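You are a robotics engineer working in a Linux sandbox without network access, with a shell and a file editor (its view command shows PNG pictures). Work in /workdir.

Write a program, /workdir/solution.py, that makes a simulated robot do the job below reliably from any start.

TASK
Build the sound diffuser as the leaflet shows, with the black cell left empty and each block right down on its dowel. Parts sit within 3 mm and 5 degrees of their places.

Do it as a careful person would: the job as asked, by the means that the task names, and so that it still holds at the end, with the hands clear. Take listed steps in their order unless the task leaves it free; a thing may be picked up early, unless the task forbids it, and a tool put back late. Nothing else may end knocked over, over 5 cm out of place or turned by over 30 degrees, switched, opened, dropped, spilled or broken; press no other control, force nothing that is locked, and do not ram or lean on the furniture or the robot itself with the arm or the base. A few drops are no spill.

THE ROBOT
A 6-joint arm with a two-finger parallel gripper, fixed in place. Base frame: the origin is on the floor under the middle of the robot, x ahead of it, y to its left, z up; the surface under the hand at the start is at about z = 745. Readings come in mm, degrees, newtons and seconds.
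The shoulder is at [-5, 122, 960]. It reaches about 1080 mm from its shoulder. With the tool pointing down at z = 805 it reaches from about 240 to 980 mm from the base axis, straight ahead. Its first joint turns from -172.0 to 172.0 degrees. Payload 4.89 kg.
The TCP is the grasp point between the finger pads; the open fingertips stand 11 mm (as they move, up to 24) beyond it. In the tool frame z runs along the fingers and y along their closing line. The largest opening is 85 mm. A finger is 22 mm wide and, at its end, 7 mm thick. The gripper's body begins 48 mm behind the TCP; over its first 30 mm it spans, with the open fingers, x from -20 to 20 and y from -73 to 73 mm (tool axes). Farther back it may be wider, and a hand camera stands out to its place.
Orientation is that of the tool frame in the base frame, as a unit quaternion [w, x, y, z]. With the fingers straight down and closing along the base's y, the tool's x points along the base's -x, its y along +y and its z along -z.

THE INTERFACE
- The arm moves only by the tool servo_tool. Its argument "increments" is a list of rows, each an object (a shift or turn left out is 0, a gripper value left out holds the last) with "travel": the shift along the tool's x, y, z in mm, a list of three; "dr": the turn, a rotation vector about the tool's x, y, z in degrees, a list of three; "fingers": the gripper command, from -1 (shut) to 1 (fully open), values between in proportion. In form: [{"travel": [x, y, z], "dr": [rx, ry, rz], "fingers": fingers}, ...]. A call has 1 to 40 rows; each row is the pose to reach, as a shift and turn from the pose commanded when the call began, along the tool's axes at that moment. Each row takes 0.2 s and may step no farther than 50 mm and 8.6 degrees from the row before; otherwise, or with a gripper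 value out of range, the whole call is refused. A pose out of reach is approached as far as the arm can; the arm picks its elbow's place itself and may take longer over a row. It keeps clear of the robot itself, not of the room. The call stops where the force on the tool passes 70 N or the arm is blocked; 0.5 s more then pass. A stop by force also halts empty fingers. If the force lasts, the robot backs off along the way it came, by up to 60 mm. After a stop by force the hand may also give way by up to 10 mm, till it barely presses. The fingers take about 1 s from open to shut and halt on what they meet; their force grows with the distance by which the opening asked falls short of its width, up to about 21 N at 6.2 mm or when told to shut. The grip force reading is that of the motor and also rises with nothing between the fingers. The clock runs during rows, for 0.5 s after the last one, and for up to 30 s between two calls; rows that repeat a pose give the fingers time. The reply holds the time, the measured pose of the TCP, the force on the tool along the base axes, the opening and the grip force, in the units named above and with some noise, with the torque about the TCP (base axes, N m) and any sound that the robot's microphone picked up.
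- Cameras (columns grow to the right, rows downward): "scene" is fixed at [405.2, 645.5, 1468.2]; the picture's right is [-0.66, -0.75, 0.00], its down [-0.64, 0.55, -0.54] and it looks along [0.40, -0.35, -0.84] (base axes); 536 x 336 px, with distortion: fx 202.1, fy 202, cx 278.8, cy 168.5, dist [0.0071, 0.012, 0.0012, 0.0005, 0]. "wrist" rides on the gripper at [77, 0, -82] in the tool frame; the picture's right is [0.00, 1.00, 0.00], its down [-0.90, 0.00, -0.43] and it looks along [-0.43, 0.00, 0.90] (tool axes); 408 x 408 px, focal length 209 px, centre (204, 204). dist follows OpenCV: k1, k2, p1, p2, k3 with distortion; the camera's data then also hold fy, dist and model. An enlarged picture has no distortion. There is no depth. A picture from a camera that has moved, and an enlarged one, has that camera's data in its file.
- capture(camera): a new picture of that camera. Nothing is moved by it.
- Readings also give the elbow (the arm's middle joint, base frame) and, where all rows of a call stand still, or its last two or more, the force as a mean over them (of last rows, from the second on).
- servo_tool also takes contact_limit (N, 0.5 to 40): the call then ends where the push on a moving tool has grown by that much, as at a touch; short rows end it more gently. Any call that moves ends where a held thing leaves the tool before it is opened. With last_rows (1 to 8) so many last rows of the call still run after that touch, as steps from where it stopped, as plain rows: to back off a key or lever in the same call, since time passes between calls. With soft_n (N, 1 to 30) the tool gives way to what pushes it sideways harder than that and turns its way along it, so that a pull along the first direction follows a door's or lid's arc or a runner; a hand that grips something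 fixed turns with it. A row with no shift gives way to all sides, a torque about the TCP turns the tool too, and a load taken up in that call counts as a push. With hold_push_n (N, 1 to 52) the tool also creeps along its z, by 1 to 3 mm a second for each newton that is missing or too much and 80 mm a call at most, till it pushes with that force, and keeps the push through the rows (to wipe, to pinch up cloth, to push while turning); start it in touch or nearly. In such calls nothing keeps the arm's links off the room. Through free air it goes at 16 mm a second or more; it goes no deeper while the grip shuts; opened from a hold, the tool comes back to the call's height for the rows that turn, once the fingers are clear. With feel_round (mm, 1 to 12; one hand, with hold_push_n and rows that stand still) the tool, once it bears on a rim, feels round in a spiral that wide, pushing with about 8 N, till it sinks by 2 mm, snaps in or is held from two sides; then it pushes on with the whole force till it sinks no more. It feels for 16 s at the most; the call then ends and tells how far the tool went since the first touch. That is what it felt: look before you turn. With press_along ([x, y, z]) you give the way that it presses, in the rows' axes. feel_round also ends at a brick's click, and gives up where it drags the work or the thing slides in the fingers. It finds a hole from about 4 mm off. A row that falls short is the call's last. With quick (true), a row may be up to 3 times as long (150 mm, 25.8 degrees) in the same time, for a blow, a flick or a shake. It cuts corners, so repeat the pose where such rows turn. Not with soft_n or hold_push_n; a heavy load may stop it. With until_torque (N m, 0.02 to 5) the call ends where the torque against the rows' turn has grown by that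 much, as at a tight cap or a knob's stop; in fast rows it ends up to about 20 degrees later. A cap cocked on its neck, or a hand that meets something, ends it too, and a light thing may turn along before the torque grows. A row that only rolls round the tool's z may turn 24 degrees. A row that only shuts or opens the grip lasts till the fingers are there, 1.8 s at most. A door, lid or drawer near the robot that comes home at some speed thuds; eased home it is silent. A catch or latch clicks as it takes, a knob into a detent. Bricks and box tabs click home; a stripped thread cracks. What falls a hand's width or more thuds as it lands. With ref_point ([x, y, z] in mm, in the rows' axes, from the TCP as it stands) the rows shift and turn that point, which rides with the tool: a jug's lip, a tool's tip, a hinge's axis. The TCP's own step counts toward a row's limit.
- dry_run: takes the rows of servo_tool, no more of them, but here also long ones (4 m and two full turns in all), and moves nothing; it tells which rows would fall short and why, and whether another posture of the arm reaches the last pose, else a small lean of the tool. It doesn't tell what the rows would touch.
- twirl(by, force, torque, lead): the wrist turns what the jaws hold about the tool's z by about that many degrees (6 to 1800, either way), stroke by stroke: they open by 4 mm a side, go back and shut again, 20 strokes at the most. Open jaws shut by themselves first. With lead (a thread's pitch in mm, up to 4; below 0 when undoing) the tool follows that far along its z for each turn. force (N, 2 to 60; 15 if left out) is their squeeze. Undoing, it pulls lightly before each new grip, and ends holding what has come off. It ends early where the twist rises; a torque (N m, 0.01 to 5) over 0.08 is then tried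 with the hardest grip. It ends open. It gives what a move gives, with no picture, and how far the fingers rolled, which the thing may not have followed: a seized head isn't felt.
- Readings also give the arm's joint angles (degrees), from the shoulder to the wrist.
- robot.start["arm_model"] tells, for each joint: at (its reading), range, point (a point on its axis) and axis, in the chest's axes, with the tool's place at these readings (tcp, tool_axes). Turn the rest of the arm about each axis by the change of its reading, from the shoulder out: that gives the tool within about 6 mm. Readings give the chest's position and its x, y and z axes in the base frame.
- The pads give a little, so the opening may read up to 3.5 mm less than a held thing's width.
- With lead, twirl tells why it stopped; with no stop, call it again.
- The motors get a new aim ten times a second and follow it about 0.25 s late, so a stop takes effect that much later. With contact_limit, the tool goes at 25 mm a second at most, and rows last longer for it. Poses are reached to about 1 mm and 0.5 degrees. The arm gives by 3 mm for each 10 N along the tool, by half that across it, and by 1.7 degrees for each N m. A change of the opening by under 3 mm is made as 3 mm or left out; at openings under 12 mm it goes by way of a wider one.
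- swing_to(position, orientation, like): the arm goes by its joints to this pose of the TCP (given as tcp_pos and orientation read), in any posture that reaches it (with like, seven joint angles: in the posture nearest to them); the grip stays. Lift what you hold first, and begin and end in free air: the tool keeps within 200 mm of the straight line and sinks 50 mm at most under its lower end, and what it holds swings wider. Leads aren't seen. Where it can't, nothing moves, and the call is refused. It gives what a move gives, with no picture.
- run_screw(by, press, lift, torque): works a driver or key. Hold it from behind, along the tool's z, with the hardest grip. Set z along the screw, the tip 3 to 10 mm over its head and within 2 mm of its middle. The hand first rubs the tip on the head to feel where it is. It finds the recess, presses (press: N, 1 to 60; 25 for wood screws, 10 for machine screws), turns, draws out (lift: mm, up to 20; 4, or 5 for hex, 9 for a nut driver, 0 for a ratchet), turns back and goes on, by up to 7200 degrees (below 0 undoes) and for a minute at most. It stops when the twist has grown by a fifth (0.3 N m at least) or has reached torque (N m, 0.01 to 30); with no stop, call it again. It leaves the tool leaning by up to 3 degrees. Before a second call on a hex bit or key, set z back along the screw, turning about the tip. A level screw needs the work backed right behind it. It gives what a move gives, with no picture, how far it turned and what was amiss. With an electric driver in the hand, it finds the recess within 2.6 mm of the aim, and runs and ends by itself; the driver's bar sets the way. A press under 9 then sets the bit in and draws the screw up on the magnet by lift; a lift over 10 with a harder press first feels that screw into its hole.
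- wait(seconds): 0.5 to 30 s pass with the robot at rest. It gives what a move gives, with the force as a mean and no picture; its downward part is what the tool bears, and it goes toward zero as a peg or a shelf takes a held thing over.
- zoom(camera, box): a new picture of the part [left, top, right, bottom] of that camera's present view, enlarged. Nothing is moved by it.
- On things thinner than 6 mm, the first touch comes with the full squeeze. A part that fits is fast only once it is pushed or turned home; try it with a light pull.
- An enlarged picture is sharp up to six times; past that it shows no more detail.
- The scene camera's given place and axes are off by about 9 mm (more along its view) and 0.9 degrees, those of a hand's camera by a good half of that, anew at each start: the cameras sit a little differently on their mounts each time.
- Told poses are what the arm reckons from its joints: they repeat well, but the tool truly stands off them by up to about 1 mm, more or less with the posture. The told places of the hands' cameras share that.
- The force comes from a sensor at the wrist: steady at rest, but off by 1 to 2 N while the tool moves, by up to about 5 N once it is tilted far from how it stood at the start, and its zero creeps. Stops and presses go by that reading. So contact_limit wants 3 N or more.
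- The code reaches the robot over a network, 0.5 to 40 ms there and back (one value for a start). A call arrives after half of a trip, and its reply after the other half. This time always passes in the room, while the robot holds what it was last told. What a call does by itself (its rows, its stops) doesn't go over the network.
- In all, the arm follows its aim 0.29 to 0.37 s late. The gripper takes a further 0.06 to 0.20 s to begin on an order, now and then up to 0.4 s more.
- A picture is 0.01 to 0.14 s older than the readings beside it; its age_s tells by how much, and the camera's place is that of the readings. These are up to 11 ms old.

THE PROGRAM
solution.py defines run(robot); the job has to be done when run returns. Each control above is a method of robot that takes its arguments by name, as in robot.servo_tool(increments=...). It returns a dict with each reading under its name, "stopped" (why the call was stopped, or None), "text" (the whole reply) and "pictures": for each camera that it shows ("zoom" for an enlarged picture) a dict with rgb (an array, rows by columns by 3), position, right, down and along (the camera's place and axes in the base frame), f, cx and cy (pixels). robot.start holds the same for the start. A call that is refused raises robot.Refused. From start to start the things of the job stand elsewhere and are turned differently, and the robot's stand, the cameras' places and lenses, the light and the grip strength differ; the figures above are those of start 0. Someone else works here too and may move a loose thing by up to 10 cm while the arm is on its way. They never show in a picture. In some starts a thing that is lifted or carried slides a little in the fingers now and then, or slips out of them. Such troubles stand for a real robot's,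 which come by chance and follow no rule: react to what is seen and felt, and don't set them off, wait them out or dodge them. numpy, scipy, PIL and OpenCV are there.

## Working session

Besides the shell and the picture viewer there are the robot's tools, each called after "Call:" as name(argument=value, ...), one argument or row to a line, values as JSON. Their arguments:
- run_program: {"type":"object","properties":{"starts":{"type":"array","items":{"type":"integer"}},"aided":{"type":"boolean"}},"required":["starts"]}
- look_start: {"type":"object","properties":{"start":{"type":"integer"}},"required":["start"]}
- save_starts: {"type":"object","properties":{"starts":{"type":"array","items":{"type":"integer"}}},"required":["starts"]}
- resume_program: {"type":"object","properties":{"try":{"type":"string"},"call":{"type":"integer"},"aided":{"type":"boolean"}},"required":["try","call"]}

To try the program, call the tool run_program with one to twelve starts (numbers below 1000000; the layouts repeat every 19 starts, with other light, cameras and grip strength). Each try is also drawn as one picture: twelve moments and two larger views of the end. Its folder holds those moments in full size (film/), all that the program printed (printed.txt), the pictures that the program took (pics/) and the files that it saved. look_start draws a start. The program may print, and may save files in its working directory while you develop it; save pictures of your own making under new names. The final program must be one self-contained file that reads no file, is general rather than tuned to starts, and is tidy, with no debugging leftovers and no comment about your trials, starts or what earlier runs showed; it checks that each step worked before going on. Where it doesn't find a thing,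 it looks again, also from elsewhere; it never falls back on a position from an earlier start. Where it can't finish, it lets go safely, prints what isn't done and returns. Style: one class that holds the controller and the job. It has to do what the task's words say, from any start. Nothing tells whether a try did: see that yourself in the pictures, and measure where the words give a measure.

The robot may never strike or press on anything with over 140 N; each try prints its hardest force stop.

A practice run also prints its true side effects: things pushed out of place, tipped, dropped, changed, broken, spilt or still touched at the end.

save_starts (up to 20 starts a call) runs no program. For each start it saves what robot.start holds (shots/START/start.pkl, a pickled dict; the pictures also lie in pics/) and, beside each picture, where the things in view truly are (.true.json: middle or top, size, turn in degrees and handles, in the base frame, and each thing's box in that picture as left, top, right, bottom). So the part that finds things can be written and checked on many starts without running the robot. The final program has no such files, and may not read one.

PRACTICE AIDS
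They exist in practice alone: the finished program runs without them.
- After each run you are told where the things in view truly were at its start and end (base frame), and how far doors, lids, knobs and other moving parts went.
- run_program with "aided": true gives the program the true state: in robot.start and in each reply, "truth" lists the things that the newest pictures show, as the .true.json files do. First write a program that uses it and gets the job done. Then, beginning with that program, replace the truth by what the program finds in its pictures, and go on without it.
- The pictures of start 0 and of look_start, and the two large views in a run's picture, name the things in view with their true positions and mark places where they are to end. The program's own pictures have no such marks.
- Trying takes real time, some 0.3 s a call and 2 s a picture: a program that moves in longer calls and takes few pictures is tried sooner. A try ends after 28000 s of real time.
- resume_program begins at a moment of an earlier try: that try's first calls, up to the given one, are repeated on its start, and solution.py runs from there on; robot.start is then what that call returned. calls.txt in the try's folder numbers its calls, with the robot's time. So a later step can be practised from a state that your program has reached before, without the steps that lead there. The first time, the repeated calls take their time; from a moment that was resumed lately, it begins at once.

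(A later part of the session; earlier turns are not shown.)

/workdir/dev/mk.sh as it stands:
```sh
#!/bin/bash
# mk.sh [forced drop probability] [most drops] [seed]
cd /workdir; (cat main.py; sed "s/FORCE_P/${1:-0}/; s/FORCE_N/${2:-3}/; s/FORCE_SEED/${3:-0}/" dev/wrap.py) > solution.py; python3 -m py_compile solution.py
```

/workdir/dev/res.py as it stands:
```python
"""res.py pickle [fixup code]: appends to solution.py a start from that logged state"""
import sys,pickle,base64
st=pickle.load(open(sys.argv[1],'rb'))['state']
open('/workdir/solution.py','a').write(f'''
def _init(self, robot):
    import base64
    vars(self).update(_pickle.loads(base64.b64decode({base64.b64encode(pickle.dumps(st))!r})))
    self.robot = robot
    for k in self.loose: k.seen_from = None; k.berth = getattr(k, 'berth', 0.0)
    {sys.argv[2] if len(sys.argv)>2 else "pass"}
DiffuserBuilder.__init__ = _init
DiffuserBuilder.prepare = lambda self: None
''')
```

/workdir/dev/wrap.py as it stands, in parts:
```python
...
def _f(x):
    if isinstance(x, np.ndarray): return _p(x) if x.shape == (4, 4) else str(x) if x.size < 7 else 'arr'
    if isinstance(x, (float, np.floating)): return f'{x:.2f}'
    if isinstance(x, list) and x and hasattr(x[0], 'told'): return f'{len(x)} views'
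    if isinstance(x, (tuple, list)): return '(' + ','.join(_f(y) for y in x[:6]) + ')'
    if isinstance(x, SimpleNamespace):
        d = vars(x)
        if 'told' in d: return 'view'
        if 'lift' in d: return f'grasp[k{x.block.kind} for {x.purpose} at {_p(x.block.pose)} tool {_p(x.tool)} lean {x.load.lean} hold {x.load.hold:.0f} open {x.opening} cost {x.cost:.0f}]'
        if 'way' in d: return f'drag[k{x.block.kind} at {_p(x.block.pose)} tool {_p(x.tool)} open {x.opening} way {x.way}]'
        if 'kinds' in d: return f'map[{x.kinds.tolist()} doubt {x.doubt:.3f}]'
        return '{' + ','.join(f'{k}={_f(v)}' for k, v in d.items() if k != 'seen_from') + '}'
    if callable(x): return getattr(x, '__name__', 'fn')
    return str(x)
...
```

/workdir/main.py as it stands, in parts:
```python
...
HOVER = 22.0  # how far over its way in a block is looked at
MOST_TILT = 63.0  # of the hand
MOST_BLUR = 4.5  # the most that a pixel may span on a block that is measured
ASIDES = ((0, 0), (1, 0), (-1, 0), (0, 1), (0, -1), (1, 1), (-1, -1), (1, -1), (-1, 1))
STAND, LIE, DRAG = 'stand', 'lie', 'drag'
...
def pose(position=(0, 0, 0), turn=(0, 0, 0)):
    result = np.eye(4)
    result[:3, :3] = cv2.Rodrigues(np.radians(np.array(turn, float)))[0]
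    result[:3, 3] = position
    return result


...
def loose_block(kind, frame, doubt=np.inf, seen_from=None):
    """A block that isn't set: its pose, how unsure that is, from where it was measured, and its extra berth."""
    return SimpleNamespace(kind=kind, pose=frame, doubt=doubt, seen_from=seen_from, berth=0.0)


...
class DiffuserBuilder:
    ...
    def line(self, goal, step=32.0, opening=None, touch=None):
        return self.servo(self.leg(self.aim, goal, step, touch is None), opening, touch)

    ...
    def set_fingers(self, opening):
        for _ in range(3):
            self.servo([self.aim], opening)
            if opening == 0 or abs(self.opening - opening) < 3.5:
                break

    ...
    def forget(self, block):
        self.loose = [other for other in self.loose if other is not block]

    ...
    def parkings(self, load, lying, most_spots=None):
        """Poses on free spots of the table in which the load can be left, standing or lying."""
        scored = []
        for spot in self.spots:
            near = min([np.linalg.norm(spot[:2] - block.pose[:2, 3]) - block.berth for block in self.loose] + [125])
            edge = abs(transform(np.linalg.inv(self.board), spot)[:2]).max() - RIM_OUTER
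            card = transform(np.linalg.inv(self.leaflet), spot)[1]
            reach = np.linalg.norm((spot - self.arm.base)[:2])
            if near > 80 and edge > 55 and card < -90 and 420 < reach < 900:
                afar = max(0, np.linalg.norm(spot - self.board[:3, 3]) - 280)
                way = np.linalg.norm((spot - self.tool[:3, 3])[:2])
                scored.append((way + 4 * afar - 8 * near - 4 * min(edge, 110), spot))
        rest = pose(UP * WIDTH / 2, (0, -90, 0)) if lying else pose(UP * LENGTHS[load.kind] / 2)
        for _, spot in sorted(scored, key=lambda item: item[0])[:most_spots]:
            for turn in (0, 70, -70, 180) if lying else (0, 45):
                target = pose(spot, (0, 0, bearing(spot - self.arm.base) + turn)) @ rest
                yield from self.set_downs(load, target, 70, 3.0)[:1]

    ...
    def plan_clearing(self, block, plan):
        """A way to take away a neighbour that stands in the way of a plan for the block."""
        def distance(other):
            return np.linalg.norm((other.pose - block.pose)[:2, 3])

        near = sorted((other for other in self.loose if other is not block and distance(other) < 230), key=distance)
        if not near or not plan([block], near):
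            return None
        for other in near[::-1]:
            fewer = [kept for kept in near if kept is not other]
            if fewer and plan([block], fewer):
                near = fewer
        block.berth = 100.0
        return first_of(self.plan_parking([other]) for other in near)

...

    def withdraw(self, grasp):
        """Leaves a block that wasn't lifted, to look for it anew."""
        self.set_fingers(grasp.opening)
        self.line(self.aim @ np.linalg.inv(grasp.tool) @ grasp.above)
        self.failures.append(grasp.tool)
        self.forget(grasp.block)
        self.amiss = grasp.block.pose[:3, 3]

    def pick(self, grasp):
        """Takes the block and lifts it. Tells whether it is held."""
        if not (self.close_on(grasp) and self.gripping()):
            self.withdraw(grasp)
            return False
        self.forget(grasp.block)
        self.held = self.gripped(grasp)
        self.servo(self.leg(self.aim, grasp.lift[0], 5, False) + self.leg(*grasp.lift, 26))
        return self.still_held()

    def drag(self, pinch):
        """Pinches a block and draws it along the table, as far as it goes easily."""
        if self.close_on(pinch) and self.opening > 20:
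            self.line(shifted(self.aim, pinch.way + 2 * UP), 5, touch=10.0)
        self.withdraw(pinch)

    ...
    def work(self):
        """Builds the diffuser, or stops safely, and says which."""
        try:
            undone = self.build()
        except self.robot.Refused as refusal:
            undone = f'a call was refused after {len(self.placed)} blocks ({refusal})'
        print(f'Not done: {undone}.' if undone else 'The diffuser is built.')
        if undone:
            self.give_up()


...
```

```bash
cd /workdir; python3 - <<'EOF'
s=open('main.py').read()
def rep(a,b):
    global s
    assert s.count(a)==1,(s.count(a),a)
    s=s.replace(a,b)
rep('''            near = min([np.linalg.norm(spot[:2] - block.pose[:2, 3]) - block.berth for block in self.loose] + [125])
''','''            apart = np.array([np.linalg.norm(spot[:2] - block.pose[:2, 3]) for block in self.loose])
            near = apart.min(initial=125)
''')
rep('''                scored.append((way + 4 * afar - 8 * near - 4 * min(edge, 110), spot))
''','''                intrusion = np.max([block.berth for block in self.loose] - apart, initial=0)
                scored.append((way + 4 * afar + 6 * intrusion - 8 * near - 4 * min(edge, 110), spot))
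''')
rep("distance(other) < 230), key=distance)","distance(other) < BERTH), key=distance)")
rep("block.berth = 100.0","block.berth = BERTH + 30")
rep("""MOST_TILT = 63.0  # of the hand
""","""MOST_TILT = 63.0  # of the hand
BERTH = 290.0  # how far off a block may be and still be in the way of a leaning hand
""")
rep("from where it was measured, and its extra berth.","from where it was measured, and the room it needs.")
open('main.py','w').write(s)
EOF
cd dev; time OMP_NUM_THREADS=1 python3 mc2.py 240;  time OMP_NUM_THREADS=1 timeout 400 python3 mc.py 200
```

```text
128 60 ok 60 steps Counter({2: 47, 3: 13})
other 173 ok 173 steps Counter({1: 149, 2: 15, 3: 6, 4: 3})
True 20 020_start128 1 r 1006 card [-379.   28.] -348.2134332143591 4s ['k2:stand/0/32', 'drag[-58.  14.]/tilt 40/open 53/z 54', 'own:cell/20/17']
True 30 014_start102 0 r 1007 card [-383.   21.] -339.5 15s ['k1:stand/0/32', 'k3:stand/20/30', 'drag[-54.  26.]/tilt 30/open 60/z 40', 'own:cell/20/14']
True 44 020_start128 1 r 1005 card [-378.   27.] -347.3804114760762 4s ['k2:stand/0/32', 'drag[-58.  15.]/tilt 30/open 47/z 62', 'own:cell/20/17']
True 57 014_start102 2 r 1004 card [-389.   14.] -339.5 1s ['k3:stand/20/30', 'own:stand/50/16', 'own:cell/0/32']
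True 65 014_start105 0 r 991 card [-399.   40.] -336.5 10s ['k3:stand/0/32', 'drag[-45.  40.]/tilt 30/open 72/z 40', 'own:cell/20/14']
True 68 020_start128 1 r 1009 card [-381.   30.] -347.80691442829664 4s ['k2:stand/0/32', 'drag[-60.  -1.]/tilt 40/open 47/z 61', 'own:cell/20/17']
True 85 020_start118 0 r 942 card [-404.   13.] -338.5 6s ['k3:stand/0/32', 'drag[-47. -38.]/tilt 30/open 53/z 26', 'own:cell/0/17']
True 92 020_start128 1 r 1007 card [-377.   30.] -349.04492304398013 4s ['k2:stand/0/32', 'drag[-58.  15.]/tilt 40/open 47/z 54', 'own:cell/20/17']
True 96 020_start128 1 r 1010 card [-381.   31.] -348.2949859862362 4s ['k2:stand/0/32', 'drag[-60.  -1.]/tilt 40/open 47/z 54', 'own:cell/20/17']
True 103 017_start114 1 r 919 card [112.  40.] -337.5 1s ['k3:stand/0/32', 'own:stand/40/22', 'own:cell/0/32']
True 120 020_start128 1 r 1008 card [-377.   32.] -342.43774681349475 4s ['k2:stand/0/32', 'drag[-60.  -1.]/tilt 40/open 47/z 47', 'own:cell/20/17']
True 124 020_start128 1 r 1010 card [-381.   31.] -347.17801216281003 4s ['k2:stand/0/32', 'drag[-60.  -1.]/tilt 40/open 47/z 54', 'own:cell/20/17']
True 126 014_start108 0 r 772 card [115.  49.] -338.5 9s ['k3:stand/0/32', 'drag[-60.   3.]/tilt 15/open 47/z 28', 'own:cell/0/17']
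True 157 014_start100 1 r 518 card [113.  30.] -337.5 4s ['noway', 'k3:stand/0/32', 'own:stand/-40/17', 'own:cell/0/32']
True 168 020_start128 1 r 1005 card [-377.   28.] -348.29292265869026 4s ['k2:stand/0/32', 'drag[-58.  15.]/tilt 50/open 53/z 53', 'own:cell/20/17']
True 192 020_start128 1 r 1009 card [-380.   31.] -346.0261658935081 4s ['k2:stand/0/32', 'drag[-60.  -1.]/tilt 40/open 47/z 61', 'own:cell/20/17']
True 196 020_start128 1 r 1009 card [-379.   32.] -348.48852524745234 4s ['k3:stand/30/30', 'drag[-43.  42.]/tilt 40/open 47/z 54', 'own:cell/30/16']
True 204 020_start128 1 r 1009 card [-381.   30.] -348.73504285011666 4s ['k2:stand/0/32', 'drag[-60.  -1.]/tilt 40/open 47/z 61', 'own:cell/20/17']
True 224 020_start128 1 r 1007 card [-378.   30.] -346.1748798447212 4s ['k2:stand/0/32', 'drag[-60.  -1.]/tilt 40/open 47/z 61', 'own:cell/20/17']
True 230 017_start115 0 r 989 card [-429.   50.] -365.0 9s ['k3:stand/0/32', 'drag[-55. -24.]/tilt 40/open 60/z 39', 'own:cell/20/19']
True 233 014_start102 0 r 999 card [-384.   11.] -339.5 16s ['k1:stand/0/32', 'k3:stand/20/30', 'drag[-54.  25.]/tilt 50/open 60/z 38', 'own:cell/20/14']
True 236 020_start128 1 r 1009 card [-378.   32.] -348.0657069325554 4s ['k3:stand/30/30', 'drag[-43.  42.]/tilt 40/open 47/z 54', 'own:cell/30/16']
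193 ok 193 steps Counter({2: 77, 3: 55, 1: 54, 4: 7})
True 26 017_start114 1 lie r 938 axis 29 card [-265. -108.] 1s ['k2:stand/20/30', 'own:lie/100/30', 'own:stand/50/30', 'own:cell/0/32']
True 51 014_start100 1 lie r 951 axis 71 card [  95. -425.] 1s ['drag[-59.  -8.]/tilt 30/open 60/z 36', 'own:lie/90/30', 'own:stand/50/30', 'own:cell/0/32']
True 95 014_start102 1 lie r 823 axis 18 card [-357. -183.] 1s ['k2:stand/0/32', 'own:lie/100/22', 'own:stand/40/28', 'own:cell/0/19']
True 101 013_start8 0 lie r 608 axis -28 card [ 172. -212.] 23s ['k2:stand/0/32', 'own:lie/100/26', 'own:stand/-60/23', 'own:cell/0/17']
True 153 015_start106 2 lie r 961 axis -73 card [-618. -265.] 1s ['drag[-34. -49.]/tilt 30/open 60/z 36', 'own:lie/90/28', 'own:stand/50/30', 'own:cell/0/32']
True 185 013_start7 1 lie r 881 axis 26 card [-396. -138.] 2s ['k3:stand/20/30', 'own:lie/90/26', 'own:stand/40/28', 'own:cell/0/19']
True 190 013_start7 3 lie r 1017 axis -76 card [-413.   16.] 2s ['drag[-102.  -40.]/tilt 50/open 85/z 48', 'own:lie/90/28', 'own:stand/50/30', 'own:cell/0/19']
real	1m39.955s
user	3m12.429s
sys	0m0.283s

real	3m39.343s
user	7m14.620s
sys	0m0.316s
```

```bash
cd /workdir; python3 - <<'EOF'
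s=open('main.py').read()
def rep(a,b):
    global s
    assert s.count(a)==1,(s.count(a),a)
    s=s.replace(a,b)
rep('''    def withdraw(self, grasp):
        """Leaves a block that wasn't lifted, to look for it anew."""
        self.set_fingers(grasp.opening)
        self.line(self.aim @ np.linalg.inv(grasp.tool) @ grasp.above)
        self.failures.append(grasp.tool)
        self.forget(grasp.block)
        self.amiss = grasp.block.pose[:3, 3]
''','''    def abandon(self, grasp):
        """Opens the fingers round a block that wasn't lifted; it has to be looked for anew."""
        self.set_fingers(grasp.opening)
        self.failures.append(grasp.tool)
        self.forget(grasp.block)
        self.amiss = self.tool[:3, 3]
''')
rep('''            self.withdraw(grasp)
''','''            self.abandon(grasp)
            self.line(grasp.above)
''')
rep("self.withdraw(pinch)","self.abandon(pinch)")
open('main.py','w').write(s)
s=open('dev/wrap.py').read()
s=s.replace("""        if 'way' in d: return""","""        if 'way' in d and 'block' in d: return""")
open('dev/wrap.py','w').write(s)
EOF
dev/mk.sh; python3 dev/res.py runs/020_start128/st_232_look_round.pkl "self.card_left = -349.0"; tail -3 runs/020_start128/calls.txt | cut -c1-200; cat dev/ev.sh
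```

```text
230 473.6 s zoom
231 477.7 s servo_tool
232 477.7 s zoom
#!/bin/bash
# events of note in a run's log
grep -E "FORCED|left the tool|FLIP|find_fallen|look_round|park|drag|inspect_end|plan_move|regain|travel|GONE|lower.*False|is_seated.*False|check_board.*False|approach.*None|pick.*False|plan_step.*None|give_up|Error|card_left|survey|tilt [1-9][0-9]+$" $1/log.txt | sed -E 's/ +/ /g; s/cpu 0\.[0-9]//' | cut -c1-${2:-210}
```

Call:
resume_program(
  try="020_start128",
  call=232,
  aided=true,
)

```text
start 128: the program crashed; ended at 503 s after 8 calls; force stops 0; side effects: dif block8 is still touched; picture: runs/021_start128/film.png
truly, at the start (base frame, mm): diffuser board middle [669.0, 318.0, 759.0], turned -80.0 degrees; short diffuser block middle [566.0, 503.0, 760.0], turned -165.0 degrees; short diffuser block middle [611.0, 157.0, 760.0], turned 74.0 degrees; medium diffuser block middle [714.0, 464.0, 771.0], turned -91.0 degrees; short diffuser block middle [820.0, 244.0, 760.0], turned -81.0 degrees; long diffuser block middle [791.0, 481.0, 782.0], turned -89.0 degrees; short diffuser block middle [847.0, 157.0, 760.0], turned -81.0 degrees; long diffuser block middle [603.0, 564.0, 782.0], turned -97.0 degrees; medium diffuser block middle [505.0, 47.0, 771.0], turned 134.0 degrees; medium diffuser block middle [726.0, 592.0, 771.0], turned -125.0 degrees; longest diffuser block middle [677.0, 56.0, 793.0], turned -88.0 degrees; medium diffuser block middle [922.0, 522.0, 771.0], turned -104.0 degrees; longest diffuser block middle [777.0, 91.0, 793.0], turned -68.0 degrees; long diffuser block middle [618.0, 665.0, 782.0], turned -116.0 degrees; long diffuser block middle [670.0, -26.0, 782.0], turned 6.0 degrees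; longest diffuser block middle [843.0, 644.0, 793.0], turned 110.0 degrees
truly, at the end (base frame, mm): diffuser board middle [669.0, 318.0, 759.0], turned -80.0 degrees; short diffuser block middle [734.0, 309.0, 775.0], turned 100.0 degrees; short diffuser block middle [605.0, 326.0, 775.0], turned 10.0 degrees; medium diffuser block middle [701.0, 261.0, 786.0], turned -80.0 degrees; short diffuser block middle [719.0, 390.0, 775.0], turned -80.0 degrees; long diffuser block middle [791.0, 481.0, 782.0], turned -89.0 degrees; short diffuser block middle [645.0, 334.0, 775.0], turned -80.0 degrees; long diffuser block middle [603.0, 564.0, 782.0], turned -97.0 degrees; medium diffuser block middle [612.0, 286.0, 786.0], turned -170.0 degrees; medium diffuser block middle [693.0, 301.0, 786.0], turned 97.0 degrees; longest diffuser block middle [677.0, 56.0, 793.0], turned -88.0 degrees; medium diffuser block middle [922.0, 522.0, 771.0], turned -104.0 degrees; longest diffuser block middle [777.0, 91.0, 793.0], turned -68.0 degrees; long diffuser block middle [618.0, 665.0, 782.0], turned -116.0 degrees; long diffuser block middle [670.0, -26.0, 782.0], turned 6.0 degrees; longest diffuser block middle [477.0, 487.0, 820.0], turned 139.0 degrees
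Traceback (most recent call last):
  File "solution.py", line 1990, in run
    try: _run(_Robot(robot))
         ~~~~^^^^^^^^^^^^^^^
  File "solution.py", line 1867, in run
    DiffuserBuilder(robot).work()
    ~~~~~~~~~~~~~~~~~~~~~~~~~~~^^
  File "solution.py", line 1858, in work
    undone = self.build()
  File "solution.py", line 1847, in build
    self.move_block(plan)
    ~~~~~~~~~~~~~~~^^^^^^
  File "solution.py", line 1803, in move_block
    self.park(grasp.purpose)
    ~~~~~~~~~^^^^^^^^^^^^^^^
  File "solution.py", line 1920, in g
    try: r = f(self, *a, **k)
             ~^^^^^^^^^^^^^^^
  File "solution.py", line 1790, in park
    if self.held and self.hold_over(target, HOVER + 5) and self.lower(target, 10, [(0, 0)]):
                     ~~~~~~~~~~~~~~^^^^^^^^^^^^^^^^^^^
  File "solution.py", line 1967, in _hold2
    return _hold(self, target, rise)
  File "solution.py", line 1717, in hold_over
    self.check_grip()
    ~~~~~~~~~~~~~~~^^
  File "solution.py", line 1920, in g
    try: r = f(self, *a, **k)
             ~^^^^^^^^^^^^^^^
  File "solution.py", line 1698, in check_grip
    view = self.look((self.tool @ load.grip + self.tool)[:3, 3] / 2, 66)
  File "solution.py", line 585, in look
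    plain = self.robot.start['pictures']['wrist']
            ~~~~~~~~~~~~~~~~~~~~~~~~~~~~^^^^^^^^^
KeyError: 'wrist'
```

```bash
cd /workdir; dev/mk.sh; python3 dev/res.py runs/020_start128/st_232_look_round.pkl "self.card_left = -349.0; robot.start['pictures']['wrist'] = robot.capture(camera='wrist')['pictures']['wrist']"; dev/ev.sh runs/021_start128 250 | head
```

```text
[ 0 0.0] plan_move -> grasp[k3 for stand at (844.7,643.0,793.1 yaw 19.6 tilt 0.0) tool (838.8,640.9,834.3 yaw -160.4 tilt 150.0) lean 30 hold 30 open 60.0 cost 51] cpu 3.7
 self.park(grasp.purpose)
 File "solution.py", line 1790, in park
KeyError: 'wrist'
```

Call:
resume_program(
  try="020_start128",
  call=232,
  aided=true,
)

```text
start 128: the program ran to its end; ended at 819 s after 169 calls; force stops 0; side effects: none; picture: runs/022_start128/film.png
truly, at the start (base frame, mm): diffuser board middle [669.0, 318.0, 759.0], turned -80.0 degrees; short diffuser block middle [566.0, 503.0, 760.0], turned -165.0 degrees; short diffuser block middle [611.0, 157.0, 760.0], turned 74.0 degrees; medium diffuser block middle [714.0, 464.0, 771.0], turned -91.0 degrees; short diffuser block middle [820.0, 244.0, 760.0], turned -81.0 degrees; long diffuser block middle [791.0, 481.0, 782.0], turned -89.0 degrees; short diffuser block middle [847.0, 157.0, 760.0], turned -81.0 degrees; long diffuser block middle [603.0, 564.0, 782.0], turned -97.0 degrees; medium diffuser block middle [505.0, 47.0, 771.0], turned 134.0 degrees; medium diffuser block middle [726.0, 592.0, 771.0], turned -125.0 degrees; longest diffuser block middle [677.0, 56.0, 793.0], turned -88.0 degrees; medium diffuser block middle [922.0, 522.0, 771.0], turned -104.0 degrees; longest diffuser block middle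 [777.0, 91.0, 793.0], turned -68.0 degrees; long diffuser block middle [618.0, 665.0, 782.0], turned -116.0 degrees; long diffuser block middle [670.0, -26.0, 782.0], turned 6.0 degrees; longest diffuser block middle [843.0, 644.0, 793.0], turned 110.0 degrees
truly, at the end (base frame, mm): diffuser board middle [669.0, 318.0, 759.0], turned -80.0 degrees; short diffuser block middle [734.0, 309.0, 775.0], turned 100.0 degrees; short diffuser block middle [605.0, 327.0, 775.0], turned 10.0 degrees; medium diffuser block middle [700.0, 261.0, 786.0], turned -80.0 degrees; short diffuser block middle [719.0, 390.0, 775.0], turned -80.0 degrees; long diffuser block middle [619.0, 247.0, 797.0], turned -170.0 degrees; short diffuser block middle [645.0, 334.0, 775.0], turned -80.0 degrees; long diffuser block middle [638.0, 374.0, 797.0], turned -80.0 degrees; medium diffuser block middle [612.0, 287.0, 786.0], turned -170.0 degrees; medium diffuser block middle [693.0, 301.0, 786.0], turned 99.0 degrees; longest diffuser block middle [652.0, 294.0, 808.0], turned -170.0 degrees; medium diffuser block middle [741.0, 268.0, 786.0], turned -170.0 degrees; longest diffuser block middle [686.0, 342.0, 808.0], turned 10.0 degrees; long diffuser block middle [726.0, 349.0, 797.0], turned -80.0 degrees; long diffuser block middle [660.0, 254.0, 797.0], turned 100.0 degrees; longest diffuser block middle [678.0, 382.0, 808.0], turned -170.0 degrees
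The diffuser is built.
```

```bash
cd /workdir/dev; ./ev.sh ../runs/022_start128 250; OMP_NUM_THREADS=1 python3 chk.py ../runs/022_start128 ../runs/020_start1{18,19,20,26,29,30,33}; grep -c "was blocked" ../runs/020_*/log.txt; cat chk.py
```

```text
[ 1 0.0] plan_move -> grasp[k3 for stand at (844.7,643.0,793.1 yaw 19.6 tilt 0.0) tool (838.8,640.9,834.3 yaw -160.4 tilt 150.0) lean 30 hold 30 open 60.0 cost 51] cpu 3.3
[ 13 508.9] park (stand) -> None 
[ 13 508.9] plan_move -> drag[k1 at (922.2,520.7,771.1 yaw -14.3 tilt 0.0) tool (900.8,526.2,806.7 yaw 165.7 tilt 140.0) open 47.0 way [-43.25 41.59 0. ]] cpu 1.3
[ 13 508.9] plan_step ((3,0)) -> drag[k1 at (922.2,520.7,771.1 yaw -14.3 tilt 0.0) tool (900.8,526.2,806.7 yaw 165.7 tilt 140.0) open 47.0 way [-43.25 41.59 0. ]] cpu 1.4
[ 18 520.0] approach -> drag[k1 at (923.5,521.1,771.1 yaw -14.1 tilt 0.0) tool (902.1,526.5,806.7 yaw 165.9 tilt 140.0) open 47.0 way [-43.24 41.6 0. ]] cpu 3.1
[ 22 531.5] drag (drag[k1 at (923.5,521.1,771.1 yaw -14.1 tilt 0.0) tool (902.1,526.5,806.7 yaw 165.9 tilt 140.0) open 47.0 way [-43.24 41.6 0. ]]) -> None 
[ 31 553.6] look_round ([858.7 567.8 808.3],240) -> None missing [] placed 7 cpu 2.6
[169 818.7] look_round ([669.84 317.24 745.07],280) -> None missing [] placed 15 cpu 4.1
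022_start128 right cells 15 of 15 worst xy 1.0 z 0.0 yaw 1 quarter 2
020_start118 right cells 15 of 15 worst xy 1.0 z 0.0 yaw 2 quarter 2
020_start119 right cells 15 of 15 worst xy 1.3 z 0.0 yaw 1 quarter 2
020_start120 right cells 15 of 15 worst xy 1.3 z 0.0 yaw 0 quarter 2
020_start126 right cells 15 of 15 worst xy 1.0 z 0.0 yaw 0 quarter 2
020_start129 right cells 15 of 15 worst xy 1.7 z 0.0 yaw 2 quarter 2
020_start130 right cells 15 of 15 worst xy 1.1 z 0.0 yaw 1 quarter 2
020_start133 right cells 15 of 15 worst xy 1.3 z 0.0 yaw 1 quarter 2
../runs/020_start118/log.txt:0
../runs/020_start119/log.txt:0
../runs/020_start120/log.txt:0
../runs/020_start126/log.txt:0
../runs/020_start128/log.txt:0
../runs/020_start129/log.txt:0
../runs/020_start130/log.txt:0
../runs/020_start133/log.txt:0
"""End poses against the map. Arguments: aided run folders, or '-' for 'truly, at the end' lines on stdin."""
import sys,re,glob,pickle,numpy as np
KIND={'short':0,'medium':1,'long':2,'longest':3}
MAP=np.array([[2,1,0,-1],[2,3,0,2],[1,1,3,3],[1,0,2,0]])   # as the leaflet shows it from above: rows down, columns right
def check(name,things):
    board=[t for t in things if t[0]=='diffuser'][0]; blocks=[t for t in things if t[0]!='diffuser']
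    best=None
    for q in range(4):
        a=np.radians(board[2]+90*q); R=np.array([[np.cos(a),-np.sin(a)],[np.sin(a),np.cos(a)]])
        errs=[];cells=set()
        for n,c,yaw in blocks:
            p=(np.array(c[:2])-board[1][:2])@R; col=int(round(p[0]/41+1.5)); row=int(round(1.5-p[1]/41))
            if not(0<=col<4 and 0<=row<4) or MAP[row,col]!=KIND[n]: continue
            cells.add((row,col))
            errs.append((np.hypot(p[0]-(col-1.5)*41,p[1]-(1.5-row)*41),abs(c[2]-775-11*KIND[n]),abs((yaw-board[2]+45)%90-45)))
        if best is None or len(cells)>best[0]: best=(len(cells),np.max(errs,0) if errs else None,q)
    print(name,'right cells',best[0],'of',len(blocks),'worst xy %.1f z %.1f yaw %.0f'%tuple(best[1]),'quarter',best[2])
for arg in sys.argv[1:]:
    if arg=='-':
        for i,l in enumerate(sys.stdin):
            t=[(n,[float(x) for x in c.split(',')],float(y)) for n,c,y in re.findall(r'(\w+) (?:diffuser block|board) middle \[([^\]]*)\], turned (-?[\d.]+)',l)]
            if t: check(l.split()[0],t)
    else:
        d=pickle.load(open(sorted(glob.glob(arg+'/st_*'))[-1],'rb'))
        if d['truth']: check(arg.split('/')[-1],[(t['name'].split()[0],t['centre'],t['yaw']) for t in d['truth'] if 'diffuser' in t['name']])
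```

```bash
cd /workdir; python3 - <<'EOF'
s=open('main.py').read()
def rep(a,b):
    global s
    assert s.count(a)==1,(s.count(a),a)
    s=s.replace(a,b)
rep('''        except self.robot.Refused as refusal:
            undone = f'a call was refused after {len(self.placed)} blocks ({refusal})'
''','''        except (self.robot.Refused, ValueError, cv2.error) as error:
            undone = f'stopped with {len(self.placed)} blocks set ({error})'
''')
open('main.py','w').write(s)
EOF
awk 'length>120{print FILENAME": "FNR": "length}' main.py; python3 -m pyflakes main.py 2>&1 | head; python3 - <<'EOF'
import re,ast
s=open('/workdir/main.py').read(); t=ast.parse(s)
names=[n.name for n in ast.walk(t) if isinstance(n,ast.FunctionDef)]+[x.id for n in t.body if isinstance(n,ast.Assign) for tt in n.targets for x in ast.walk(tt) if isinstance(x,ast.Name)]
print('unused',[n for n in names if len(re.findall(r'\b'+n+r'\b',s))<2])
print(re.findall(r'truth|open\(|pickle|print\(.*',s))
EOF
cp main.py solution.py; cp main.py dev/main_v4.py; df -h /workdir | tail -1; free -m | head -2
```

```text
python3.13: No module named pyflakes
unused ['run', '__init__']
["print(f'Not done: {undone}.' if undone else 'The diffuser is built.')"]
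/dev/vda        252G  4.5G   77G   6% /
               total        used        free      shared  buff/cache   available
Mem:            3984         385        3603          13         233        3599
```

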